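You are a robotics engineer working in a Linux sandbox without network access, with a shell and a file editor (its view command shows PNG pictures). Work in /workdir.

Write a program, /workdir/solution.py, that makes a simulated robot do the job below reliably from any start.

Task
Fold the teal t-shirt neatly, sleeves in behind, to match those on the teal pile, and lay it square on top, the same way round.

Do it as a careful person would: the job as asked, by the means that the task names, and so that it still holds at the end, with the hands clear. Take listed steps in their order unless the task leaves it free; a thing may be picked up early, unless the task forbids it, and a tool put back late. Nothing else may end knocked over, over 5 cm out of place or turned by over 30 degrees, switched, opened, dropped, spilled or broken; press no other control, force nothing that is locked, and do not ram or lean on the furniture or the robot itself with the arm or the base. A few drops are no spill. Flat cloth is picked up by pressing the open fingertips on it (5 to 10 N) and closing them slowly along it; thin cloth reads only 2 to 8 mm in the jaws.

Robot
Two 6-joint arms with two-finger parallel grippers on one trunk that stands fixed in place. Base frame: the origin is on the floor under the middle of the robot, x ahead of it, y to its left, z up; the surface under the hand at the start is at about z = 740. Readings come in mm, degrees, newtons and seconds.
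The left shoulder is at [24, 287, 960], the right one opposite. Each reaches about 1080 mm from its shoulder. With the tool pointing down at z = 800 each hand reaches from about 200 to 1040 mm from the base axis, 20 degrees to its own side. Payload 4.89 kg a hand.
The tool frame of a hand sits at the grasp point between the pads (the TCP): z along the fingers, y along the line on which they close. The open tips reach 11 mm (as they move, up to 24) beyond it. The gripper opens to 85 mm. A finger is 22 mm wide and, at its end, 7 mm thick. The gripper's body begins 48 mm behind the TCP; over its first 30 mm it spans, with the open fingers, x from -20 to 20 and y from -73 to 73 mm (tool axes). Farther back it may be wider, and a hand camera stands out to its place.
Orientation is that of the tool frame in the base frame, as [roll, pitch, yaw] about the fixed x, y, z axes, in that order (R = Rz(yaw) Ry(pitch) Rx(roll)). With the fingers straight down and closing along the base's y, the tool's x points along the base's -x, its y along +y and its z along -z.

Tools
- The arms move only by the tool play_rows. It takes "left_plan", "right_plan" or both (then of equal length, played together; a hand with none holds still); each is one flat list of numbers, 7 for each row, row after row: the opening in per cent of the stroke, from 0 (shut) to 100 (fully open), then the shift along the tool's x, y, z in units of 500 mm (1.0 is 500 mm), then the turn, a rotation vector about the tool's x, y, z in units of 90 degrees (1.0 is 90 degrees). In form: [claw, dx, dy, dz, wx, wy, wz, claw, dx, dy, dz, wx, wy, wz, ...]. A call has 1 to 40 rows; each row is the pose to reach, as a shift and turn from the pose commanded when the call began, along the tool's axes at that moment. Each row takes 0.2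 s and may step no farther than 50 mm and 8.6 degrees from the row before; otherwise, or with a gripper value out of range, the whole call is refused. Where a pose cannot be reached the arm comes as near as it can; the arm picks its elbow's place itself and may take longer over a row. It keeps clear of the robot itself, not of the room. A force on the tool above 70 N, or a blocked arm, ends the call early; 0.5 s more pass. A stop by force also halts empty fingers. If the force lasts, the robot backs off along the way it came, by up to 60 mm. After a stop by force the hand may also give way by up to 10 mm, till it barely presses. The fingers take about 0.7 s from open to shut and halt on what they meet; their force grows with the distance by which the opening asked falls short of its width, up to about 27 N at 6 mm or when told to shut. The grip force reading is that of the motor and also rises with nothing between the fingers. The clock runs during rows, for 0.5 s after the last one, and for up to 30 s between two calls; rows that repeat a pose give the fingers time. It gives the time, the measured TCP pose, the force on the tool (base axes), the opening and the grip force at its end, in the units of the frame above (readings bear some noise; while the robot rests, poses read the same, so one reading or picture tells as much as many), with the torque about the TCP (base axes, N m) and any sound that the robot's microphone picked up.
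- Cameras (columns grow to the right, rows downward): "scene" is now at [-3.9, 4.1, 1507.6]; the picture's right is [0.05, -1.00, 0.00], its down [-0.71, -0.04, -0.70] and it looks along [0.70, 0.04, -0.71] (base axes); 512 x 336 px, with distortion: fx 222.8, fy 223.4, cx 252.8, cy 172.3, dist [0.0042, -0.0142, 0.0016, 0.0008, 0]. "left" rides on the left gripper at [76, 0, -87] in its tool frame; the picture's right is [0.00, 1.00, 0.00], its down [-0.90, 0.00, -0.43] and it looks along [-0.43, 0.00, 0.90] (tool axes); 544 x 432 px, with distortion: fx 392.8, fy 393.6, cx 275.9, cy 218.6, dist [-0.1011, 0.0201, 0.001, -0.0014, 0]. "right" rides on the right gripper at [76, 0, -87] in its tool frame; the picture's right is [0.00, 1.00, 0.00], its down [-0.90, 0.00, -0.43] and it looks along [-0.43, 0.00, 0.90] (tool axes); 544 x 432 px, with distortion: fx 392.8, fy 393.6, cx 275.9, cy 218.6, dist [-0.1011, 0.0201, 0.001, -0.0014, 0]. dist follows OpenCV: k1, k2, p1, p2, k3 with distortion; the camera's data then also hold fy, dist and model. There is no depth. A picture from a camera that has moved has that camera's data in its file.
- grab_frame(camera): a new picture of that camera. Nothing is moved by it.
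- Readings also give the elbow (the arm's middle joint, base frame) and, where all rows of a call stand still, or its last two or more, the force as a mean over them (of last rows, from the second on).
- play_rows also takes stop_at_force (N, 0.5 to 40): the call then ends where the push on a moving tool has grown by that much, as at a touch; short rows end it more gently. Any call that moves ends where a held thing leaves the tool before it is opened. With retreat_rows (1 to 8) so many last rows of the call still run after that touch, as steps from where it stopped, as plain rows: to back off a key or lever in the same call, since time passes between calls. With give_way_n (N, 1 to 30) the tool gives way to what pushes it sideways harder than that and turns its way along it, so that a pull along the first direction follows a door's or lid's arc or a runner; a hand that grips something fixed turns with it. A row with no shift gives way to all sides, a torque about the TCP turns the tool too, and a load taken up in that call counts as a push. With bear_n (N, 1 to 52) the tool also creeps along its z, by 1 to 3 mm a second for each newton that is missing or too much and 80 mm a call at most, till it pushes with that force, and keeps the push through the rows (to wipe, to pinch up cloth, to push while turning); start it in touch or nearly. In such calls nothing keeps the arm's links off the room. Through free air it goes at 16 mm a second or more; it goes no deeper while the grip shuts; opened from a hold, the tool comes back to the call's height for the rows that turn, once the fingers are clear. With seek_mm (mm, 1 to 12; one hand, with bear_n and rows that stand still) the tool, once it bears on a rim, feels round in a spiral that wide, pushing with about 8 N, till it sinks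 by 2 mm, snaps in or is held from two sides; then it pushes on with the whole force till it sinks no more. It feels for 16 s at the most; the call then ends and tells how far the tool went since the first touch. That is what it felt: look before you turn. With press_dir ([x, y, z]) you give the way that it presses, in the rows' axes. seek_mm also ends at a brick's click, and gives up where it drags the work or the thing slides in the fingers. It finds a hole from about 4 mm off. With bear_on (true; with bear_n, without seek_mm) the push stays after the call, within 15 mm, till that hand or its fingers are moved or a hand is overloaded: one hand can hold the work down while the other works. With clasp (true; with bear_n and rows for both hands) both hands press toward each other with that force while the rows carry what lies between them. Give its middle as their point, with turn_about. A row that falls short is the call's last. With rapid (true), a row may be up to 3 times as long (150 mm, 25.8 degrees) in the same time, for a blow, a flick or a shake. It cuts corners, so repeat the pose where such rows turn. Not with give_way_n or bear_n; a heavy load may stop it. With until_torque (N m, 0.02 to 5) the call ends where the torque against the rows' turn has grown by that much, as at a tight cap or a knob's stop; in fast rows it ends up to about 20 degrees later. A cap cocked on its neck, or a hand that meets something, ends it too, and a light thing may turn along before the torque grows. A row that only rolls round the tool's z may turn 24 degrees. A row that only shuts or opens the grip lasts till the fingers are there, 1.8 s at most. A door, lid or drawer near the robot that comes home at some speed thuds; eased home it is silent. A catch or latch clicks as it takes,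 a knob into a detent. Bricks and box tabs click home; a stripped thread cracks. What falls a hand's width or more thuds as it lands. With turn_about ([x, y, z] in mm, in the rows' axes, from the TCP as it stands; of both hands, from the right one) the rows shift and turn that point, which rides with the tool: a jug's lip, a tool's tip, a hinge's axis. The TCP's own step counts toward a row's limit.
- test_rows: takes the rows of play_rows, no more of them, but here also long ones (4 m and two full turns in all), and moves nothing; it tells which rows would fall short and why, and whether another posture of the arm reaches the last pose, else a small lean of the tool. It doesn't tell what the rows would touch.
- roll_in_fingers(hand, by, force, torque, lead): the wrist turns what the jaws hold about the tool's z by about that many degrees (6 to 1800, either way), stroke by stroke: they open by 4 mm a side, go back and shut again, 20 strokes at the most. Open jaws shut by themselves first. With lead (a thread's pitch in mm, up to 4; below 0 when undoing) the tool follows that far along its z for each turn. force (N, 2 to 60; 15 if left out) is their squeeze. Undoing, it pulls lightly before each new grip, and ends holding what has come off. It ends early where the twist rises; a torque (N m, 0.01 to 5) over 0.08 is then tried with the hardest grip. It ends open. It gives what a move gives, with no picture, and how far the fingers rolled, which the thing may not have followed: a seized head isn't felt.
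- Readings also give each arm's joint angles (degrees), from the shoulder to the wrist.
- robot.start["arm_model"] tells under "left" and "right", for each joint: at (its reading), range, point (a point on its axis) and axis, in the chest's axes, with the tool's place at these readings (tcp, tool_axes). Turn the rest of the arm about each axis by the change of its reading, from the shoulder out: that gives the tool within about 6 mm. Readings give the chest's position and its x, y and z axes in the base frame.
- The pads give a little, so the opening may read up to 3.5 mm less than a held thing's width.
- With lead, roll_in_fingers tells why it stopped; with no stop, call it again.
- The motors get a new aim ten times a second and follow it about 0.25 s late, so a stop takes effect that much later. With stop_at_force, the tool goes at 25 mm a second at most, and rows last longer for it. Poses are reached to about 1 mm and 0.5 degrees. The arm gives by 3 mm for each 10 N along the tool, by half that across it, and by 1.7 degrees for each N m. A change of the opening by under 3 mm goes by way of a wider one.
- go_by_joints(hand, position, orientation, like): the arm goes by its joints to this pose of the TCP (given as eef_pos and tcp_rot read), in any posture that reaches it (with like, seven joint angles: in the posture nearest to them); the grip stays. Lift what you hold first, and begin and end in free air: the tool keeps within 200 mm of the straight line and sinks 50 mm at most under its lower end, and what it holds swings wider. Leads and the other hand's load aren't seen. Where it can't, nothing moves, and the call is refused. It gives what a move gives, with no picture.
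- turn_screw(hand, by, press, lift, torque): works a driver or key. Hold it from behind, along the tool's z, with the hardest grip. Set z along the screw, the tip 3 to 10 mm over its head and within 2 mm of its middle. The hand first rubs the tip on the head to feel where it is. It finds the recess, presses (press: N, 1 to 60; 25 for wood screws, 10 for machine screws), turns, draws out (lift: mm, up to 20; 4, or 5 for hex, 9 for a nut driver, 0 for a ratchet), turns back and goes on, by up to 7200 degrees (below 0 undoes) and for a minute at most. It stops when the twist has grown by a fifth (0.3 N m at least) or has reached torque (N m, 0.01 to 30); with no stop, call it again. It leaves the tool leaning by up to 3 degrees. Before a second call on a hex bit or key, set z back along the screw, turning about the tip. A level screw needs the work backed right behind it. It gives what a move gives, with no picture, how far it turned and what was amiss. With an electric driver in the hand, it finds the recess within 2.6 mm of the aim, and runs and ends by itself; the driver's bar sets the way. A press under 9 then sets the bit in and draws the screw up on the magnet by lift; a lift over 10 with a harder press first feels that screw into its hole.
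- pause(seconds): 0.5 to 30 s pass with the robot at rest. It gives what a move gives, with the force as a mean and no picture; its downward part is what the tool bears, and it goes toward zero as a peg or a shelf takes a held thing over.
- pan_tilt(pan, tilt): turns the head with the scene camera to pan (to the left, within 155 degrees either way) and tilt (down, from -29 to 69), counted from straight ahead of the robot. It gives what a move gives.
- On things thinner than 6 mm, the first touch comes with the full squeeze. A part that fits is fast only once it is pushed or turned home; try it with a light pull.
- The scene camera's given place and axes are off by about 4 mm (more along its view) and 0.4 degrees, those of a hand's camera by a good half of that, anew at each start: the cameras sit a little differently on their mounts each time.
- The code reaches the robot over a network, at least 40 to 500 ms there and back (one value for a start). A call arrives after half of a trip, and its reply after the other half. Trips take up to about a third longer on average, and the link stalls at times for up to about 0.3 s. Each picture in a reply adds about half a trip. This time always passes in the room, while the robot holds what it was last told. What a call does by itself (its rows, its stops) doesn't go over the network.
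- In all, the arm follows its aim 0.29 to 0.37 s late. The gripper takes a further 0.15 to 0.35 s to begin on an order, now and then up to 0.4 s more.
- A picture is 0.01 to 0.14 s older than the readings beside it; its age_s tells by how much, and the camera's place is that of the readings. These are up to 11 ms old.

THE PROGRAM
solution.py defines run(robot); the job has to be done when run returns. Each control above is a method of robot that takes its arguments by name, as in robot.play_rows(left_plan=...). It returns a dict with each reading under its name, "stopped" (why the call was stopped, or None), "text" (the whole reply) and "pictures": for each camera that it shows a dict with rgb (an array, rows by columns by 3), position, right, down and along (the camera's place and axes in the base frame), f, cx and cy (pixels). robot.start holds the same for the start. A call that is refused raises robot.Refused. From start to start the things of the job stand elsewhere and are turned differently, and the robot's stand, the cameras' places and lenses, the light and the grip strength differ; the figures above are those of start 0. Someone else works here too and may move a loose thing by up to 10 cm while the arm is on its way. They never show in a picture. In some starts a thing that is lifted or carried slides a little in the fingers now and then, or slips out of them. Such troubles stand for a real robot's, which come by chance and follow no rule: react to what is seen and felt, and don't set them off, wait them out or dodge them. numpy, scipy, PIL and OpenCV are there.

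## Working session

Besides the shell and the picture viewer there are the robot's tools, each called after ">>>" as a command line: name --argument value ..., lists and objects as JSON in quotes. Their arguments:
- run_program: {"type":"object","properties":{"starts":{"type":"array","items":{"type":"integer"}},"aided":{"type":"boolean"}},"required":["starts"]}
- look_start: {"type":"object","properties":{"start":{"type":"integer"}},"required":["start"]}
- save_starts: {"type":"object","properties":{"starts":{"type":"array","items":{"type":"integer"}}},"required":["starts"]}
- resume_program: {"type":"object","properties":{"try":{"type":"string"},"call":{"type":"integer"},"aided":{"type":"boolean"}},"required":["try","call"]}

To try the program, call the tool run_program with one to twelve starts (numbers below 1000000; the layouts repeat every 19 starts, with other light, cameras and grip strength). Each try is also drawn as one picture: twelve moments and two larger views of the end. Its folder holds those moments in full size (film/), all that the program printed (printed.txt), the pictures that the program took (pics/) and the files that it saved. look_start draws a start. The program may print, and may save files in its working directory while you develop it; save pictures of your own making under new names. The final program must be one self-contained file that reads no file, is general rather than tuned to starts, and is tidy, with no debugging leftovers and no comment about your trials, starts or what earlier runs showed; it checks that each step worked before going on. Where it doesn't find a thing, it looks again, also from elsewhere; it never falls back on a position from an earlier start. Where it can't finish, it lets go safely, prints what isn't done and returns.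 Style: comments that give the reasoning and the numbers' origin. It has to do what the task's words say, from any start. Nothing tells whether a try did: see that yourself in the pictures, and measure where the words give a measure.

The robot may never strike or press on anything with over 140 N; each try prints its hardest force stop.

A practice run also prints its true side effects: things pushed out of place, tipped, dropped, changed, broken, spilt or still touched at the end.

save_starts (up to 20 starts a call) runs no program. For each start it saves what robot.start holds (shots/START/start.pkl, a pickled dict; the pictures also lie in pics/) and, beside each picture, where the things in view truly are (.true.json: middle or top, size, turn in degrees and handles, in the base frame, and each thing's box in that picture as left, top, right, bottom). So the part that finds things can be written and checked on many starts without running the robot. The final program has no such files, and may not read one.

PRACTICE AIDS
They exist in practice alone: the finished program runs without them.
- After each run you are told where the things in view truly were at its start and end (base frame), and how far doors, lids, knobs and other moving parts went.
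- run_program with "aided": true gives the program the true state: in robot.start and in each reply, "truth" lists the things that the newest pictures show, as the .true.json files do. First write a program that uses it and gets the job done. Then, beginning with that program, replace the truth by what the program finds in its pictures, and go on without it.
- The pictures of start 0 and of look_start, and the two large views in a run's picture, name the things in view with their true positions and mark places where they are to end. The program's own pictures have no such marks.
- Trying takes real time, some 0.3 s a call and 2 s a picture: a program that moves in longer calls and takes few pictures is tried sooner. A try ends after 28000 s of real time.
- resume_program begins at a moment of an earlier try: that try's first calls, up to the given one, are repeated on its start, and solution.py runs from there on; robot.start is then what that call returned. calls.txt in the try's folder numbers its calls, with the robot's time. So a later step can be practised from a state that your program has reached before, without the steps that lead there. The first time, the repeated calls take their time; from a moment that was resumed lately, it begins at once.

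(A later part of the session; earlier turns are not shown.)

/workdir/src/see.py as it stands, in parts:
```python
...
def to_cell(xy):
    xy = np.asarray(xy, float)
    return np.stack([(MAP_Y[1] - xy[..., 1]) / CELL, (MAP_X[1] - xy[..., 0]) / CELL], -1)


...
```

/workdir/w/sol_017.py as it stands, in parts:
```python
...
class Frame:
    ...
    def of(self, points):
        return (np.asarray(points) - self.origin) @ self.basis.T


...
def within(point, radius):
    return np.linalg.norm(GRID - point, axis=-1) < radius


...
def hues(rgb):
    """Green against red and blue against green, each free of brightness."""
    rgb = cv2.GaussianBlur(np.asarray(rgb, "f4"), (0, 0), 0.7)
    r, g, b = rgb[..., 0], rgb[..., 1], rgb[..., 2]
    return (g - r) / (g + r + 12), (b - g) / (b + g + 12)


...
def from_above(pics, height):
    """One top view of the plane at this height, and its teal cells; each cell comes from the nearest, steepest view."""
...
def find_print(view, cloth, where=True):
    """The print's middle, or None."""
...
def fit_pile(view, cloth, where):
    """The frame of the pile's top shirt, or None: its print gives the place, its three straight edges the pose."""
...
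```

```bash
cd /workdir && sed -n 418,547p src/job.py
```

```text
    def push_pile(self, shift):
        """Push the covered pile from its left side or its near end; a press on top would only slide the shirt off."""
        arms, pile = self.arms, self.pile
        du, dv = pile.basis @ shift
        inward, half, yaw = (-pile.basis[1], PILE_SIDE, 90) if -dv > du else (pile.basis[0], PILE_END, 0)
        if shift @ inward < 0.85 * np.linalg.norm(shift):  # more of a slant and the tips would skid
            shift = inward * (shift @ inward)
        skid = 0.2 * (shift - inward * (shift @ inward))  # even so the pile lags by a fifth of the slant
        # The open tips skim the table to meet the lowest shirt, on a line through the pile's middle.
        # A slight lean keeps the fingers off the shirt on top.
        lean, depth = 14.0, tip_depth(85)
        s, c = np.sin(np.radians(lean)), np.cos(np.radians(lean))
        touch = pile.origin - shift * (half + 3) / (shift @ inward) - inward * (11 * c + depth * s)
        pose = np.array([*touch, TABLE + 3 + 11 * s + depth * c, pile.yaw + yaw, *(lean * inward)])
        start = shifted(pose, -38 * unit(shift))
        arms.plan(["right"]).grip(85).to({"right": backed(start, 150)}).back(-100).back(-50, step=16).play()
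        arms.plan(["right"]).to({"right": shifted(pose, shift + skid)}, step=16, ease=3).wait(1).play()
        self.pile = Frame(pile.origin + shift, pile.yaw)
        arms.plan(["right"]).to({"right": shifted(pose, shift + skid - 20 * inward)}).back(130, step=30).play()

    def push_home(self):
        """Push the covered pile back to its place. The print rides on it and shows how far it has come."""
        def seen_print():
            cloth = self.look_over(self.pile.origin, PILE_TOP + 14)
            LOG.image("home", self.view)
            return find_print(self.view, cloth, within(self.pile.origin, 350))

        for _ in range(3):
            origin, before = self.pile.origin, seen_print()
            du, dv = self.pile.basis @ (self.home - origin)
            if max(du, -dv) < 16:
                break
            self.push_pile(self.home - origin)
            after = seen_print()
            if before is not None and after is not None:
                self.pile = Frame(origin + after - before, self.pile.yaw)
            LOG.say("  pushed", self.pile.origin, self.home)
        if np.linalg.norm(self.home - self.pile.origin) > 45:
            print("Not done: the pile is not back in its place.")

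    def take_off(self):
        """Carry a shirt that lies on or against the pile back to the free table."""
        arms, pile = self.arms, self.pile
        arms.plan().grip(85).go(look_poses(pile.origin[1] + 200)).play()
        self.view, cloth = from_above([arms.picture(camera) for camera in HANDS], TABLE + 25)
        found = blobs(cloth & (GRID[..., 0] > EDGE), 25000)
        LOG.image("takeoff", self.view)
        if len(found) == 1:  # shirt and pile show as one
            rim = outline(found[0])
            end = rim[np.argmax(pile.of(rim)[:, 1])]
            on_table = pile.of(end)[1] > PILE_SIDE + 90
            point, floor = (tip_near(found[0], end)[0], TABLE) if on_table else (pile.at(-60, 60), PILE_TOP)
            arms.plan(["right"]).to(aside("right")).play()
            self.pinch(self.grips({"left": point}, {"left": 60}, 50, floor), 50)
            self.put_down()
        self.find_pile()
        self.covered = False

    # ------------------------------------------------------------ the whole job
    def attempt(self):
        """From any state to the folded shirt on the pile."""
        if self.covered:
            self.take_off()
        else:
            self.find_pile()
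        if self.home is not None:
            self.drag_pile(self.home)
            self.home = None
        self.arms.plan().go(look_poses(150 if self.held else -60)).play()
        while True:
            mask = self.find_shirt()
            frame = flat_shape(self.view, mask)
            if frame:
                break
            if self.time_left() < 0:
                raise Setback("the shirt does not open out")
            self.open_out(mask)
        self.fold_hem(mask, frame)
        self.find_halved()
        self.find_pile()
        self.home = self.pile.origin
        self.drag_pile(STATION)
        frame, fold, top = self.find_halved()  # the pile may have nudged it
        self.fold_right(frame, fold, top)
        middle, out = self.look_at_top()
        for _ in range(2):
            self.fold_left(middle, fold)
            middle, out = self.look_at_top()
            if "left" not in out:
                break
        if out or np.linalg.norm(middle - self.pile.at(-PRINT_BACK, 0)) > 38:
            raise Setback("the shirt does not lie square on the pile")

    def free_hands(self):
        try:
            self.put_down()
        except Setback:  # no way to lay it down: let go right here
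            self.arms.plan().grip(85).wait(4).part().back(60).play()

    def run(self):
        self.arms.note(self.arms.robot.pan_tilt(pan=0, tilt=38))  # the head sees the table and what hangs over it
        while True:
            try:
                self.attempt()
                break
            except Setback as why:
                LOG.say("SETBACK", why)
                self.free_hands()
                # A shirt is taken off the pile again only with time enough to open it out anew.
                if self.time_left() < (170 if self.covered else 0):
                    print("Not done: %s." % why)
                    break
                print("Starting over: %s." % why)
        if self.covered:
            self.push_home()
        elif self.home is not None:
            self.find_pile()
            self.drag_pile(self.home)


def run(robot):
    job = Job(robot)
    try:
        job.run()
    except Setback as why:
        print("Not done: %s." % why)
        try:
            job.free_hands()
        except Setback as worse:
            print("The hands could not be drawn back: %s." % worse)
```

```bash
cd /workdir && cat src/see.py
```

```text
# ---------------------------------------------------------------- top views
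# Pictures are projected onto a level plane and read as a map of the table, 2.5 mm to the cell.
CELL = 2.5
MAP_X, MAP_Y = (450.0, 1350.0), (-850.0, 1000.0)
GRID = np.stack(np.meshgrid(np.arange(MAP_X[1], MAP_X[0], -CELL), np.arange(MAP_Y[1], MAP_Y[0], -CELL),
                            indexing="ij"), -1)


def to_xy(col_row):
    col_row = np.asarray(col_row, float)
    return np.stack([MAP_X[1] - CELL * col_row[..., 1], MAP_Y[1] - CELL * col_row[..., 0]], -1)


def to_cell(xy):
    xy = np.asarray(xy, float)
    return np.stack([(MAP_Y[1] - xy[..., 1]) / CELL, (MAP_X[1] - xy[..., 0]) / CELL], -1)


def within(point, radius):
    return np.linalg.norm(GRID - point, axis=-1) < radius


def sample(image, points):
    cells = to_cell(points)
    return ndimage.map_coordinates(np.asarray(image, "f4"), [cells[..., 1], cells[..., 0]], order=1)


def project(pic, points):
    """Columns and rows of points in a picture; -999 for those far out of view."""
    rel = np.asarray(points, float) - pic["position"]
    depth = rel @ np.asarray(pic["along"])
    safe = np.maximum(depth, 1.0)
    x, y = rel @ np.asarray(pic["right"]) / safe, rel @ np.asarray(pic["down"]) / safe
    k1, k2, p1, p2, k3 = pic.get("dist", np.zeros(5))
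    r2 = x * x + y * y
    gain = 1 + r2 * (k1 + r2 * (k2 + r2 * k3))
    u = pic["cx"] + pic["f"] * (x * gain + 2 * p1 * x * y + p2 * (r2 + 2 * x * x))
    v = pic["cy"] + pic.get("fy", pic["f"]) * (y * gain + p1 * (r2 + 2 * y * y) + 2 * p2 * x * y)
    behind = (depth <= 1) | (r2 > 2.5)
    return np.where(behind, -999, u).astype("f4"), np.where(behind, -999, v).astype("f4")


def hues(rgb):
    """Green against red and blue against green, each free of brightness."""
    rgb = cv2.GaussianBlur(np.asarray(rgb, "f4"), (0, 0), 0.7)
    r, g, b = rgb[..., 0], rgb[..., 1], rgb[..., 2]
    return (g - r) / (g + r + 12), (b - g) / (b + g + 12)


def unhidden(camera, pic, poses, opening):
    """The part of a picture that shows neither an arm nor the camera's own fingers."""
    free = np.zeros(pic["rgb"].shape[:2], "u1")
    free[2:-2, 2:-2] = 1
    for hand in HANDS:
        if hand == camera:
            shift = (85 - opening) * 1.7  # pixels that each finger comes in as the jaws close
            finger = np.array([(0, 355), (85 + shift, 262), (148 + shift, 255), (152 + shift, 325),
                               (112 + shift, 432), (0, 432)])
            cv2.fillPoly(free, [finger.astype("i4"), (finger * [-1, 1] + [550, 0]).astype("i4")], 0)
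            continue
        for ball in Arm(hand, poses[hand]).balls():
            ray = ball[:3] - pic["position"]
            if ray @ pic["along"] < 0.3 * np.linalg.norm(ray):
                continue
            across = unit(cross(ray, pic["right"]))
            rim = along(np.arange(0, 360, 30.0)).T @ np.array([across, unit(cross(ray, across))])
            u, v = project(pic, ball[:3] + rim * (ball[3] * 1.15 + 8))
            if (u > -999).sum() > 2:
                cv2.fillConvexPoly(free, cv2.convexHull(np.c_[u, v][u > -999].astype("i4")), 0)
    return free


def from_above(pics, height):
    """One top view of the plane at this height, and its teal cells; each cell comes from the nearest, steepest view."""
    points = np.dstack([GRID, np.full(GRID.shape[:2], height)]).astype("f4")
    view, best = np.zeros((*GRID.shape[:2], 3), "u1"), np.zeros(GRID.shape[:2])
    cloth = np.zeros(GRID.shape[:2], bool)
    for pic in pics:
        u, v = project(pic, points)
        rel = pic["position"] - points
        worth = pic["f"] * rel[..., 2] / np.sum(rel ** 2, -1) * cv2.remap(pic["free"], u, v, cv2.INTER_NEAREST)
        better = worth > best
        view[better] = cv2.remap(pic["rgb"], u, v, cv2.INTER_LINEAR)[better]
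        cloth[better] = cv2.remap(pic["teal"] * np.uint8(255), u, v, cv2.INTER_LINEAR)[better] > 127
        best[better] = worth[better]
    return view, cloth


def blobs(mask, least_area):
    """The mask's connected parts with their holes filled, largest first."""
    mask = cv2.morphologyEx(mask.astype("u1"), cv2.MORPH_OPEN, np.ones((3, 3), "u1"))
    mask = ndimage.binary_fill_holes(cv2.morphologyEx(mask, cv2.MORPH_CLOSE, np.ones((3, 3), "u1")))
    labels, count = ndimage.label(mask)
    found = [labels == k for k in range(1, count + 1) if (labels == k).sum() * CELL ** 2 > least_area]
    return sorted(found, key=lambda m: -m.sum())


def outline(mask):
    """The points of the mask's rim, in order, with the cloth on their left."""
    contours = cv2.findContours(mask.astype("u1"), cv2.RETR_EXTERNAL, cv2.CHAIN_APPROX_NONE)[0]
    return to_xy(max(contours, key=cv2.contourArea)[:, 0])


def polygon(rim):
    """The rim with wiggles under 13 mm left out."""
    return cv2.approxPolyDP(rim.astype("f4")[:, None], 13.0, True)[:, 0].astype(float)


def edge_from(mask, start, direction):
    """How far the cloth goes on from `start` in a direction."""
    steps = np.arange(0.0, 700.0)
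    return float(steps[np.argmax(sample(mask, start + steps[:, None] * direction) < 0.5)])


def fit_line(u, v):
    """v as a straight function of u, unswayed by a few stray points; and the typical miss."""
    keep = np.ones(len(u), bool)
    for _ in range(4):
        line = np.polyfit(u[keep], v[keep], 1)
        miss = np.abs(np.polyval(line, u) - v)
        keep = miss <= max(3.0, np.percentile(miss, 70))
    return line, float(np.percentile(miss, 85))


# ---------------------------------------------------------------- the print and the pile
# The chest print is a pale double ring, 68 to 84 mm in radius. It tells front from back and marks the chest's middle.
PRINT_SEEN = 0.15  # a whole ring scores 0.3 or more, plain cloth about 0


def ink_of(view, cloth):
    """How much each cell inside the cloth's outline is paler than teal (0 to 1)."""
    body = ndimage.binary_fill_holes(cv2.morphologyEx(cloth.astype("u1"), cv2.MORPH_CLOSE, np.ones((5, 5), "u1")))
    body = cv2.erode(body.astype("u1"), np.ones((5, 5), "u1"))
    return (np.clip((0.14 - hues(view)[0]) / 0.12, 0, 1) * body).astype("f4")


def print_scores(view, cloth, cell=CELL):
    """For each cell, the ink on a ring round it less the ink just outside that ring."""
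    radius = cell * np.hypot(*np.mgrid[-45:46, -45:46])
    ring, beyond = (radius >= 68) & (radius <= 84), (radius >= 92) & (radius <= 106)
    kernel = (ring / ring.sum() - beyond / beyond.sum()).astype("f4")
    return cv2.filter2D(ink_of(view, cloth), -1, kernel, borderType=cv2.BORDER_CONSTANT)


def find_print(view, cloth, where=True):
    """The print's middle, or None."""
    scores = print_scores(view, cloth) * where
    row, col = np.unravel_index(np.argmax(scores), scores.shape)
    if scores[row, col] < PRINT_SEEN:
        return None
    weight = np.maximum(scores - 0.75 * scores[row, col], 0) * within(GRID[row, col], 20)
    return (GRID * weight[..., None]).sum((0, 1)) / weight.sum()


def whole_print(view, cloth, where=True):
    """The print's middle if nearly all its ring is in place, else None: a sleeve on it or a pleat breaks the ring."""
    middle = find_print(view, cloth, where)
    if middle is None:
        return None
    spokes = middle + along(np.arange(0, 360, 5.0)).T[:, None] * np.arange(62, 92, 1.5)[:, None]
    LOG.say("  ring", round((sample(ink_of(view, cloth), spokes).max(1) > 0.3).mean(), 2))
    return middle if (sample(ink_of(view, cloth), spokes).max(1) > 0.3).mean() > 0.88 else None


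def fit_pile(view, cloth, where):
    """The frame of the pile's top shirt, or None: its print gives the place, its three straight edges the pose."""
    solid = cv2.GaussianBlur(ndimage.binary_fill_holes(cloth).astype("f4"), (0, 0), 1.5)
    down, over = np.linspace(-160, 90, 14), np.linspace(-110, 110, 10)

    def misfit(guess, middle):
        """About -0.8 with teal just inside the edges and none just outside; their rounding hides the last few mm."""
        frame, total = Frame(guess[:2], guess[2]), 0.0
        for gap in (-5, 5):
            side, end = PILE_SIDE - 7 + gap, PILE_END - 4 + gap
            rim = np.vstack([frame.at(down, side), frame.at(down, -side), frame.at(-end, over)])
            total += np.sign(gap) * sample(solid, rim).mean()
        return total + 2e-4 * np.sum((frame.at(-PRINT_BACK, 0) - middle) ** 2)

    for _ in range(2):  # the loose shirt may show its print too
        middle = find_print(view, cloth, where)
        if middle is None:
            break
        first = min((np.r_[middle + PRINT_BACK * along(yaw), yaw] for yaw in range(-44, 45, 2)),
                    key=lambda guess: misfit(guess, middle))
        simplex = first + np.vstack([np.zeros(3), np.diag([4, 4, 1.5])])
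        best = optimize.minimize(misfit, first, args=(middle,), method="Nelder-Mead",
                                 options={"initial_simplex": simplex, "xatol": 0.2})
        if best.fun < -0.25:
            return Frame(best.x[:2], best.x[2])
        where = where & ~within(middle, 150)
    return None


# ---------------------------------------------------------------- the loose shirt's shape
def near_any(point, others, radius=100):
    return any(np.linalg.norm(point - other) < radius for other in others)


def straight_edge(way, sense):
    """The straight edge with which a stretch of outline begins, and the turn at its end (positive: a corner)."""
    far, last = np.linalg.norm(way - way[0], axis=1), 1
    for end in range(20, len(way) // 2, 3):
        chord = unit(way[end] - way[0])
        if np.abs((way[:end] - way[0]) @ [-chord[1], chord[0]]).max() > 14 + 0.03 * far[end]:
            break
        last = end if far[end] > far[last] else last
    beyond = way[(last + 40) % len(way)] - way[last]
    return {"length": far[last], "end": way[last], "bend": sense * wrap(heading(beyond) - heading(way[last] - way[0]))}


def corners(mask):
    """The outline's sharp outward corners. Those between the longest straight edges, the hem's, come first."""
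    rim, found = outline(mask), []
    for point in polygon(rim):
        ring = np.roll(rim, -np.argmin(np.linalg.norm(rim - point, axis=1)), axis=0)
        ways = {-1: np.roll(ring[::-1], 1, axis=0), 1: ring}
        legs = [heading(way[np.argmax(np.linalg.norm(way - point, axis=1) > 80)] - point) for way in ways.values()]
        angle = (legs[0] - legs[1]) % 360
        if 28 < angle < 118:
            edges = [straight_edge(way, sense) for sense, way in ways.items()]
            found.append({"at": point, "angle": angle, "edges": edges, "run": min(e["length"] for e in edges)})
    return sorted(found, key=lambda c: -c["run"])


def hem_pair(mask, held):
    """Both hem corners, or None: a straight edge about as long as the hem (465), between two outward turns.

    A corner that was just held lies drawn out to a point, and the hem beside it may be gathered.
    """
    for corner in corners(mask):
        for edge in corner["edges"]:
            square = corner["angle"] > 70 and edge["bend"] > 55
            if near_any(corner["at"], held):
                fits = corner["angle"] < 70 and edge["bend"] > 30 and edge["length"] > 400
            elif near_any(edge["end"], held):
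                fits = square and edge["length"] > 365
            else:
                fits = square and edge["length"] > 400 and corner["run"] > 200
            if fits and edge["length"] < 500:
                return corner["at"], edge["end"]
    return None


def seams(mask, held):
    """The two ends of each long straight edge, longest first: hung from its hem or a side seam, the shirt falls flat.

    Each edge is followed on through the cloth, since a side seam's line crosses the sleeve to end at the shoulder,
    about 580 from the hem. The fold between the last grips and the table's edge are no seams.
    """
    poly = polygon(outline(mask))
    for a, b in sorted(zip(poly, np.roll(poly, -1, axis=0)), key=lambda e: -np.linalg.norm(e[1] - e[0])):
        x, way = np.array([a[0], b[0]]), unit(b - a)
        if x.max() < EDGE + 10 or len(held) == 2 and np.abs(x - held[0][0]).max() < 70:
            continue
        inside = (a + b) / 2 + 24 * np.array([-way[1], way[0]])
        ends = [inside + s * way * edge_from(mask, inside, s * way) for s in (-1, 1)]
        if np.linalg.norm(b - a) > 250 and 370 < np.linalg.norm(ends[1] - ends[0]) < 680:
            yield ends


def tip_near(mask, point):
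    """A place inside the cloth's tip next to this point, deep enough for both fingers; and the way that it points."""
    cells = GRID[mask]
    near = cells[np.linalg.norm(cells - point, axis=1) < 90]
    out = unit(point - near.mean(0))
    reach = near @ out
    return near[reach > reach.max() - 8].mean(0) - 17 * out, out


def flat_shape(view, mask):
    """If the shirt lies open, print up and collar to the right: a frame at the print along its sides. Else None."""
    middle, cells = whole_print(view, mask), GRID[mask]
    if middle is None:
        return None
    # Most of the cloth lies on the hem's side of the print.
    frame = Frame(middle, max(np.arange(0, 360, 3), key=lambda a: ((middle - cells[::7]) @ along(a)).clip(100).mean()))
    for _ in range(3):
        hem = np.median([edge_from(mask, frame.at(0, v), -frame.basis[0]) for v in (-90, 0, 90)])
        if hem < HEM_DROP - 85:
            return None
        u = np.linspace(45 - hem, -110, 16)
        sides = [fit_line(u, np.array([s * edge_from(mask, frame.at(q, 0), s * frame.basis[1]) for q in u]))[0]
                 for s in (1, -1)]
        frame = Frame(middle, frame.yaw + np.degrees(np.arctan((sides[0][0] + sides[1][0]) / 2)))
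    length = hem + np.percentile(frame.of(cells)[:, 0], 99.8)
    left, right = (np.polyval(side, -250) for side in sides)
    LOG.say("shape", frame.origin, *np.round([frame.yaw, length, hem, left, right]))
    # The outer parts may be turned under or hang over the table's edge: they end up behind anyway.
    whole = 570 < length < 730 and 330 < left - right < 500 and min(left, -right) > 110
    return frame if whole and abs(wrap(frame.yaw + 90)) < 25 else None


def halved_shape(view, mask):
    """If the shirt lies neatly halved, collar away: a frame at the print, and the distances to fold and collar."""
    middle = whole_print(view, mask)
    if middle is None:
        return None
    frame, v = Frame(middle, 0), np.linspace(-160, 160, 17)
    for _ in range(2):
        (slope, fold), rough = fit_line(v, np.array([edge_from(mask, frame.at(0, q), -frame.basis[0]) for q in v]))
        frame = Frame(middle, frame.yaw + np.degrees(np.arctan(slope)))
    top = np.median([edge_from(mask, frame.at(0, q), frame.basis[0]) for q in np.linspace(-75, 75, 7)])
    width = sum(edge_from(mask, frame.at(-70, 0), s * frame.basis[1]) for s in (1, -1))
    LOG.say("half", frame.origin, *np.round([frame.yaw, fold, top, rough, width]))
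    neat = abs(frame.yaw) < 15 and abs(fold - HEM_FOLD) < 24 and 205 < top < 275 and rough < 15 and width > 340
    return (frame, fold, top) if neat else None
```

```bash
cd /workdir && ls; ls runs | tail -30; cat build.sh; cat src/log.py; cat w/ends.py; cat w/picsheet.py
```

```text
build.sh
old
pics
runs
shots
solution.py
src
start0
w
015_start66
015_start67
015_start68
015_start69
015_start70
015_start71
016_start72
016_start73
016_start74
016_start75
016_start76
016_start77
016_start78
016_start79
016_start80
016_start81
016_start82
016_start83
017_start84
017_start85
017_start86
017_start87
017_start88
017_start89
017_start90
017_start91
017_start92
017_start93
017_start94
017_start95
#!/bin/bash
cd /workdir/src
if [ "$1" = final ]; then cat core.py see.py job.py | grep -v LOG > ../solution.py
else cat core.py see.py log.py job.py dev.py "$@" > ../solution.py; fi
python3 -c "import ast;ast.parse(open('/workdir/solution.py').read())"
import os, time, pickle, json
class Log:
    def __init__(self):
        self.f = None; self.t0 = time.time(); self.n = 0; self.calls = 0; self.truth = None; self.piles = {}; self.t = 0
    def say(self, *a):
        if self.f is None: self.f = open("log.txt", "w")
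        np.set_printoptions(precision=1, suppress=True, linewidth=200)
        print(f"[{self.calls} t={self.t:.0f} r={time.time()-self.t0:.0f}]", *a, file=self.f, flush=True)
    def reply(self, r):
        self.calls += 1; self.t = r.get("time", self.t)
        for t in r.get("truth") or []:
            if t["name"] == "teal t-shirt": self.truth = t
            else:
                key = t["centre"][2] > 760; val = (t["centre"], t["yaw"])
                if self.piles.get(key) != val: self.piles[key] = val; self.say("   true pile", val)
        with open("replies.txt", "a") as f:
            f.write(f"--- {self.calls}\n" + "\n".join(l for l in r["text"].split("\n") if not any(k in l for k in ("elbow", "chest", "head pan", "allow", "wrist_torque"))) + "\n")
        if r.get("stopped"): self.say("stopped:", r["stopped"][:110])
    def true(self):
        t = self.truth
        if t: self.say("   true", t["own_corners"], "neck", t["neck"], "open", t["lies_open"], "top", t["top_z"], "box", t["corners"])
    def image(self, tag, rgb, marks=(), lines=()):
        im = np.ascontiguousarray(rgb[:, :, ::-1]).copy()
        for l in lines: cv2.polylines(im, [to_cell(l).round().astype("i4")], True, (255, 255, 255), 1)
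        for m in marks: cv2.circle(im, tuple(int(v) for v in to_cell(np.array(m[:2]))), 4, (0, 0, 255), 1)
        if self.truth and im.shape[:2] == GRID.shape[:2]:
            for m, c in zip(self.truth["own_corners"] + [self.truth["neck"]], "HhSsN"):
                cv2.putText(im, c, tuple(int(v) for v in to_cell(np.array(m[:2])) + [-4, 4]), 0, .4, (0, 255, 255), 1)
        self.n += 1
        cv2.imwrite(f"v{self.n:02d}_{tag}.png", im)
    def keep(self, tag, obj):
        pickle.dump((obj, self.truth), open(f"d{self.calls:03d}_{tag}.pkl", "wb"))
LOG = Log()
def START(): return int(os.getcwd().split("start")[-1].split("_")[0])

import sys,glob,cv2,numpy as np
run=sys.argv[1]; ks=sys.argv[2].split(','); idx=[int(i) for i in sys.argv[3].split(',')]; per=int(sys.argv[4]); sc=float(sys.argv[5])
ims=[]
for k in ks:
    fs=sorted(glob.glob(f'/workdir/runs/{run}_start{k}/pics/*_right.png'))
    for i in idx:
        im=np.ascontiguousarray(cv2.imread(fs[i])[::-1,::-1][110:430,115:435]); im=cv2.resize(im,None,fx=sc,fy=sc,interpolation=cv2.INTER_CUBIC); im=cv2.convertScaleAbs(im,alpha=125/im.mean())
        cv2.putText(im,f'{k} {fs[i][-13:-10]}',(2,12),0,.45,(255,255,255),1); ims.append(im)
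while len(ims)%per: ims.append(ims[0]*0)
cv2.imwrite('/workdir/w/a.png',np.vstack([np.hstack(ims[i:i+per]) for i in range(0,len(ims),per)]))
import sys,glob,cv2,numpy as np,re
run=sys.argv[1]; a,b=int(sys.argv[2]),int(sys.argv[3]); pat=sys.argv[4]; per=int(sys.argv[5]); W=int(sys.argv[6])
ims=[]
for f in sorted(glob.glob(f'/workdir/runs/{run}/pics/*.png'))[a:b]:
    if not re.search(pat,f.split('/')[-1]): continue
    im=cv2.imread(f)
    if 'scene' not in f: im=im[::-1,::-1]
    im=cv2.resize(im,(W,int(W*im.shape[0]/im.shape[1]))); o=np.zeros((int(W*.8),W,3),'u1'); o[:im.shape[0]]=cv2.convertScaleAbs(im,alpha=115/im.mean())
    cv2.putText(o,f.split('/')[-1],(2,12),0,.45,(255,255,255),1); ims.append(o)
while len(ims)%per: ims.append(ims[0]*0)
cv2.imwrite('/workdir/w/a.png',np.vstack([np.hstack(ims[i:i+per]) for i in range(0,len(ims),per)]))
```

```bash
cd /workdir && ls runs/017_start89 runs/017_start89/pics | head -80; cat runs/017_start89/printed.txt; sed -n 85,135p runs/017_start89/calls.txt | cut -c1-220
```

```text
runs/017_start89:
calls.txt
film
film.png
pics
printed.txt
solution.py

runs/017_start89/pics:
000_left.json
000_left.png
000_right.json
000_right.png
000_scene.json
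000_scene.png
003_right.json
003_right.png
006_left.json
006_left.png
007_right.json
007_right.png
008_scene.json
008_scene.png
016_scene.json
016_scene.png
021_left.json
021_left.png
022_right.json
022_right.png
023_scene.json
023_scene.png
032_scene.json
032_scene.png
037_left.json
037_left.png
038_right.json
038_right.png
039_scene.json
039_scene.png
048_scene.json
048_scene.png
052_right.json
052_right.png
053_scene.json
053_scene.png
060_scene.json
060_scene.png
064_left.json
064_left.png
065_right.json
065_right.png
066_scene.json
066_scene.png
077_left.json
077_left.png
078_right.json
078_right.png
079_scene.json
079_scene.png
081_right.json
081_right.png
087_right.json
087_right.png
089_left.json
089_left.png
090_right.json
090_right.png
091_scene.json
091_scene.png
101_right.json
101_right.png
109_right.json
109_right.png
111_right.json
111_right.png
117_right.json
117_right.png
120_right.json
120_right.png
126_right.json
85 219.7 s grab_frame
86 220.9 s play_rows
87 221.0 s grab_frame
88 225.7 s play_rows
89 231.3 s play_rows
90 233.3 s play_rows
91 236.5 s play_rows
92 236.6 s grab_frame
93 237.7 s play_rows
94 237.8 s grab_frame
95 242.5 s play_rows
96 245.1 s play_rows
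97 247.1 s play_rows
98 250.2 s play_rows
99 250.4 s grab_frame
100 251.5 s play_rows
101 251.6 s grab_frame
102 256.4 s play_rows
103 259.0 s play_rows
104 261.1 s play_rows
105 264.3 s play_rows
106 264.4 s grab_frame
```

```bash
cd /workdir && grep -h -B3 -A8 "top \[" runs/016_start7[2-5]/log.txt | cut -c1-260 | head -120
```

```text
[72 t=196 r=2267]   again [('right', 4.7, 39.0)]
[74 t=204 r=2441]   let go [(array([ 636.2, -356.5,  809. ]), 5.1, 38.9), (array([ 897.1, -371.1,  807.6]), 4.7, 38.8)]
[77 t=211 r=2493]   ring 1.0
[77 t=211 r=2493]   top [-71.7 -31.1] {'left': 4043, 'right': 0, 'end': 0}
[77 t=211 r=2493] pinch {'left': array([ 648.3, -108.1,  798.4,   -3.4,    0. ,   -0. ]), 'right': array([ 906.7, -123.4,  798.4,   -3.4,    0. ,   -0. ])}
[79 t=221 r=2607]   shut [(array([ 647.3, -111.9,  787.4]), 4.3, 7.1), (array([ 907.1, -125. ,  786.4]), 5.8, 9.5)]
[80 t=223 r=2638]   again [('left', 3.3, 39.2), ('right', 4.8, 38.2)]
[82 t=230 r=2787]   let go [(array([647.3, -87.5, 808.8]), 3.3, 38.9), (array([ 912.8, -101.6,  807.1]), 4.2, 39.4)]
[85 t=236 r=2833]   ring 1.0
[85 t=236 r=2833]   top [-68.2  14.6] {'left': 0, 'right': 0, 'end': 0}
[92 t=254 r=2965]   pushed [ 842.1 -480.3] [ 866.8 -474.5]
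[99 t=268 r=2996]   pushed [ 868.6 -476.3] [ 866.8 -474.5]
[101 t=270 r=2999] end
--
[72 t=184 r=2249]   let go [(array([ 645.7, -368.6,  808.2]), 3.2, 19.7), (array([ 908. , -369.8,  807.1]), 7.4, 18.0)]
[72 t=184 r=2249]   gap 23
[75 t=191 r=2298]   ring 1.0
[75 t=191 r=2298]   top [-54.8 -24.2] {'left': 12393, 'right': 0, 'end': 0}
[75 t=191 r=2298] pinch {'left': array([ 663.5, -113.6,  799.1,   -0. ,    4. ,   -0. ]), 'right': array([ 919. , -113.7,  799.1,   -0. ,    4. ,   -0. ])}
[77 t=199 r=2426]   shut [(array([ 662.1, -112.3,  787.6]), 6.0, 6.3), (array([ 922.2, -113.1,  788.1]), 3.9, 19.4)]
[78 t=201 r=2460]   again [('left', 3.6, 19.9)]
[78 t=201 r=2460]   thin right 29
[79 t=203 r=2511] pinch {'right': array([ 889. , -113.6,  799.1,   -0. ,    4. ,   -0. ])}
[81 t=210 r=2647]   shut [(array([ 890.4, -114.5,  788. ]), 6.5, 5.2)]
[82 t=211 r=2674]   again [('right', 4.1, 20.3)]
[84 t=218 r=2799]   let go [(array([659.9, -99.7, 807.4]), 3.6, 19.9), (array([890.4, -99.1, 807.2]), 4.1, 20.2)]
[87 t=223 r=2836]   ring 1.0
[87 t=223 r=2836]   top [-47.9   6.5] {'left': 0, 'right': 0, 'end': 0}
[94 t=240 r=2978]   pushed [ 797.6 -546.3] [ 796.2 -537.9]
[96 t=241 r=2980] end
--
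[128 t=328 r=3075]   shut [(array([863.2,  93.8, 752. ]), 4.5, 37.9)]
[130 t=336 r=3167]   let go [(array([ 653.3, -379.8,  809.5]), 3.1, 38.4), (array([ 883.8, -369.6,  808.6]), 4.5, 37.5)]
[133 t=342 r=3191]   ring 1.0
[133 t=342 r=3191]   top [-59.1 -37.4] {'left': 8993, 'right': 0, 'end': 0}
[133 t=342 r=3191] pinch {'left': array([ 647.8, -136.3,  798.4,    2.3,    0. ,    0. ]), 'right': array([ 904.5, -126.1,  798.4,    2.3,    0. ,    0. ])}
[135 t=351 r=3250]   shut [(array([ 647.4, -135.7,  787.2]), 3.2, 38.1), (array([ 902.1, -125.7,  787.4]), 4.6, 12.7)]
[136 t=353 r=3268]   again [('right', 3.6, 37.8)]
[136 t=353 r=3268]   thin right 27
[137 t=356 r=3300] pinch {'right': array([ 874.5, -127.3,  798.4,    2.3,    0. ,    0. ])}
[138 t=358 r=3320]   gap 25
[139 t=362 r=3374]   shut [(array([ 874. , -127.2,  787.2]), 4.3, 37.8)]
[141 t=369 r=3445]   let go [(array([ 643.1, -109.1,  807.2]), 3.2, 38.1), (array([876.2, -98.7, 808.1]), 4.3, 38.0)]
[144 t=374 r=3465]   ring 1.0
[144 t=374 r=3465]   top [-58.4  10.3] {'left': 0, 'right': 0, 'end': 0}
[151 t=392 r=3548]   pushed [ 805.6 -588.3] [ 799.8 -584.3]
[153 t=393 r=3551] end
--
[75 t=179 r=2241]   again [('right', 7.3, 15.8)]
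[77 t=187 r=2417]   let go [(array([ 640.6, -375.1,  808.6]), 4.3, 21.4), (array([ 898.8, -367.1,  807.6]), 6.7, 15.0)]
[80 t=194 r=2456]   ring 1.0
[80 t=194 r=2456]   top [-71.2 -30.8] {'left': 0, 'right': 0, 'end': 0}
[80 t=194 r=2457] pinch {'left': array([ 624.6, -126.8,  798.4,    1.9,    0. ,    0. ]), 'right': array([ 874. , -118.6,  798.4,    1.9,    0. ,    0. ])}
[82 t=203 r=2582]   shut [(array([ 623.3, -129. ,  787.2]), 5.3, 5.0), (array([ 873.7, -117.9,  787.4]), 5.1, 4.8)]
[83 t=204 r=2619]   again [('left', 2.9, 21.7), ('right', 3.4, 22.2)]
[83 t=204 r=2619]   thin right 22
[84 t=207 r=2676] pinch {'right': array([ 844.1, -119.8,  798.4,    1.9,    0. ,    0. ])}
[84 t=207 r=2676]   gap 22
[85 t=209 r=2711]   gap 22
[86 t=213 r=2833]   shut [(array([ 844.8, -119.9,  789. ]), 6.8, 6.2)]
--
[87 t=214 r=2870]   again [('right', 5.1, 21.8)]
[89 t=221 r=3009]   let go [(array([ 621. , -105.7,  808.7]), 2.9, 21.6), (array([847.7, -98.8, 806. ]), 5.1, 21.7)]
[92 t=226 r=3040]   ring 1.0
[92 t=226 r=3040]   top [-69.8  -2.2] {'left': 0, 'right': 0, 'end': 0}
[99 t=243 r=3123]   pushed [ 827.  -494.4] [ 829.5 -484.5]
[101 t=244 r=3125] end
```

```bash
cd /workdir && cat > w/an89.py <<'EOF'
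import sys,json,glob,cv2,numpy as np
sys.path.insert(0,'/workdir/w')
import importlib.util
spec=importlib.util.spec_from_file_location('S','/workdir/w/sol_017.py'); S=importlib.util.module_from_spec(spec); spec.loader.exec_module(S)
def load(run,name):
    d=json.load(open(f'/workdir/runs/{run}/pics/{name}.json'))
    pic={k:(np.array(v) if isinstance(v,list) else v) for k,v in d.items()}
    pic['rgb']=np.ascontiguousarray(cv2.imread(f'/workdir/runs/{run}/pics/{name}.png')[:,:,::-1])
    free=np.zeros(pic['rgb'].shape[:2],'u1'); free[2:-2,2:-2]=1
    finger=np.array([(0,355),(85,262),(148,255),(152,325),(112,432),(0,432)])
    cv2.fillPoly(free,[finger.astype('i4'),(finger*[-1,1]+[550,0]).astype('i4')],0)
    pic['free']=free
    g,b=S.hues(pic['rgb']); sure=(g>0.13)&(free>0)
    pic['teal']=(g>0.05)&(b<np.median(b[sure])+0.045)
    return pic
if __name__=='__main__':
    print(open('/workdir/runs/017_start89/pics/087_right.json').read()[:600])
    for k in range(84,96):
        run=f'017_start{k}'
        fs=[f.split('/')[-1][:-4] for f in sorted(glob.glob(f'/workdir/runs/{run}/pics/*_right.png'))]
        pile=None; out=[]
        for n in fs[1:]:
            pic=load(run,n)
            p=np.array(pic['position'])
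            if p[1]>-120: continue
            v,c=S.from_above([pic],S.PILE_TOP)
            f=S.fit_pile(v,c,S.within(p[:2]+[60,-20],300))
            if f is not None and pile is None and np.linalg.norm(f.origin-S.STATION)<25:
                pile=f; out.append(f'{n} pile {f.origin.round()} {f.yaw:.1f}'); continue
            if pile is not None:
                v,c=S.from_above([pic],S.PILE_TOP+14)
                m=S.find_print(v,c,S.within(p[:2]+[60,-20],250))
                if m is not None: out.append(f'{n[:3]} {pile.of(m).round()}')
        print(k,out)
EOF
python3 w/an89.py
```

```text
{"position": [589.5, -202.7, 1349.0], "right": [-0.0006, 1.0, 0.0052], "down": [0.902, -0.0017, 0.4318], "along": [0.4318, 0.0048, -0.902], "f": 392.8, "cx": 275.9, "cy": 218.6, "fy": 393.6, "dist": [-0.1011, 0.0201, 0.001, -0.0014, 0], "model": "radial", "age_s": 0.103}
84 ['085_right pile [ 797. -225.] 1.3', '099 [-62. -33.]', '114 [-58.  13.]', '116 [-58.  13.]', '122 [ -15. -265.]', '124 [ -15. -265.]']
85 ['088_right pile [ 799. -226.] 0.4', '102 [-70. -28.]', '112 [-68.  12.]', '114 [-68.  12.]', '120 [ -30. -257.]', '122 [ -30. -257.]']
86 ['082_right pile [ 798. -225.] 2.4', '095 [-51. -31.]', '108 [-49.   5.]', '110 [-49.   6.]', '116 [ -21. -245.]', '118 [ -21. -246.]']
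87 ['086_right pile [ 798. -224.] -0.9', '100 [-60. -35.]', '110 [-50.   8.]', '112 [-50.   7.]']
88 ['085_right pile [ 798. -226.] -1.7', '098 [-78. -33.]', '106 [-76.  15.]', '109 [-76.  15.]', '115 [   8. -329.]', '117 [   8. -330.]']
89 ['087_right pile [ 799. -218.] 1.5', '101 [-55. -21.]', '109 [-53.  16.]', '111 [-53.  16.]', '117 [  31. -216.]', '120 [  31. -215.]', '126 [  31. -216.]', '128 [  31. -216.]', '134 [  31. -217.]']
90 []
91 ['083_right pile [ 793. -224.] -2.5', '100 [-53. -29.]', '108 [-54.  14.]', '110 [-53.  14.]']
92 ['088_right pile [ 800. -226.] 0.0', '100 [-40. -34.]', '115 [-33.  12.]', '117 [-34.  12.]', '123 [ -32. -304.]', '125 [ -32. -304.]']
93 ['082_right pile [ 795. -221.] 1.5', '095 [-58. -28.]', '107 [-56.  13.]', '110 [-56.  13.]', '116 [ -61. -355.]', '118 [ -60. -355.]']
94 ['089_right pile [ 797. -226.] 2.3', '103 [-54. -31.]', '114 [-53.   8.]', '116 [-52.   8.]', '122 [ -27. -246.]', '124 [ -26. -247.]']
95 ['085_right pile [ 798. -224.] -3.7', '098 [-64. -31.]', '110 [-60.  10.]', '113 [-60.  10.]', '119 [  10. -239.]', '121 [  11. -239.]']
```

```bash
cd /workdir && cat > w/an89b.py <<'EOF'
import sys; sys.path.insert(0,'/workdir/w')
from an89 import *
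run=sys.argv[1]; names=sys.argv[2].split(',')
ims=[]
for n in names:
    pic=load(run,n+'_right')
    v,c=S.from_above([pic],S.PILE_TOP)
    v=np.ascontiguousarray(v[:,:,::-1]); v=cv2.convertScaleAbs(v,alpha=1.4)
    for x in range(600,1101,100):
        a=S.to_cell([x,100]).astype(int); b=S.to_cell([x,-750]).astype(int); cv2.line(v,tuple(a.tolist()),tuple(b.tolist()),(90,90,90),1)
    for y in range(-700,101,100):
        a=S.to_cell([550,y]).astype(int); b=S.to_cell([1150,y]).astype(int); cv2.line(v,tuple(a.tolist()),tuple(b.tolist()),(90,90,90),1)
    a=S.to_cell([1120,50]).astype(int); b=S.to_cell([560,-700]).astype(int)
    v=cv2.resize(v[a[1]:b[1],a[0]:b[0]],None,fx=1.7,fy=1.7,interpolation=cv2.INTER_CUBIC)
    cv2.putText(v,n,(2,12),0,.45,(255,255,255),1); ims.append(v)
while len(ims)%3: ims.append(ims[0]*0)
cv2.imwrite('/workdir/w/a.png',np.vstack([np.hstack(ims[i:i+3]) for i in range(0,len(ims),3)]))
EOF
python3 w/an89b.py 017_start89 087,101,109,117,126,134
```

```text
(no output)
```

View /workdir/w/a.png

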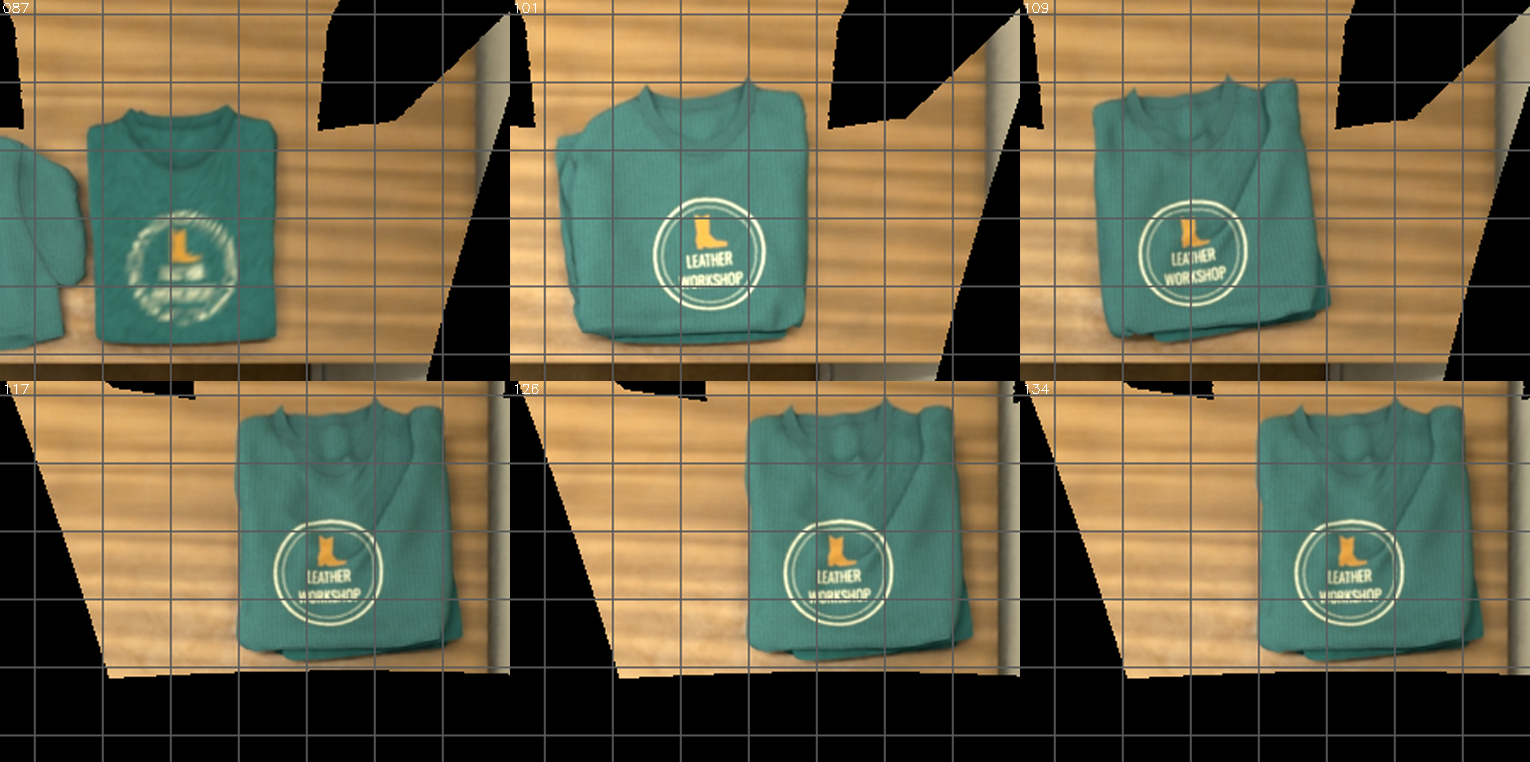

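```bash
cd /workdir && ls runs/017_start89/film; sed -n 66,86p runs/017_start89/calls.txt; head -3 runs/017_start89/calls.txt; for k in 72 73 74 75 76 77 78 79 80 81 82 83; do echo == $k; grep -h "true pile" runs/016_start$k/log.txt | tail -3; done | head -30
```

```text
00_0s.png
01_21s.png
02_35s.png
03_55s.png
04_66s.png
05_85s.png
06_105s.png
07_120s.png
08_152s.png
09_183s.png
10_226s.png
11_265s.png
66 170.5 s grab_frame
67 172.3 s play_rows
68 172.4 s grab_frame
69 172.6 s grab_frame
70 172.8 s grab_frame
71 177.1 s play_rows
72 181.7 s play_rows
73 183.5 s play_rows
74 187.5 s play_rows
75 191.5 s play_rows
76 197.2 s play_rows
77 198.3 s play_rows
78 198.4 s grab_frame
79 202.5 s play_rows
80 207.2 s play_rows
81 210.4 s play_rows
82 214.0 s play_rows
83 218.6 s play_rows
84 219.6 s play_rows
85 219.7 s grab_frame
86 220.9 s play_rows
1 1.2 s pan_tilt
2 3.2 s play_rows
3 3.3 s grab_frame
== 72
== 73
== 74
== 75
== 76
== 77
== 78
== 79
== 80
== 81
== 82
== 83
```

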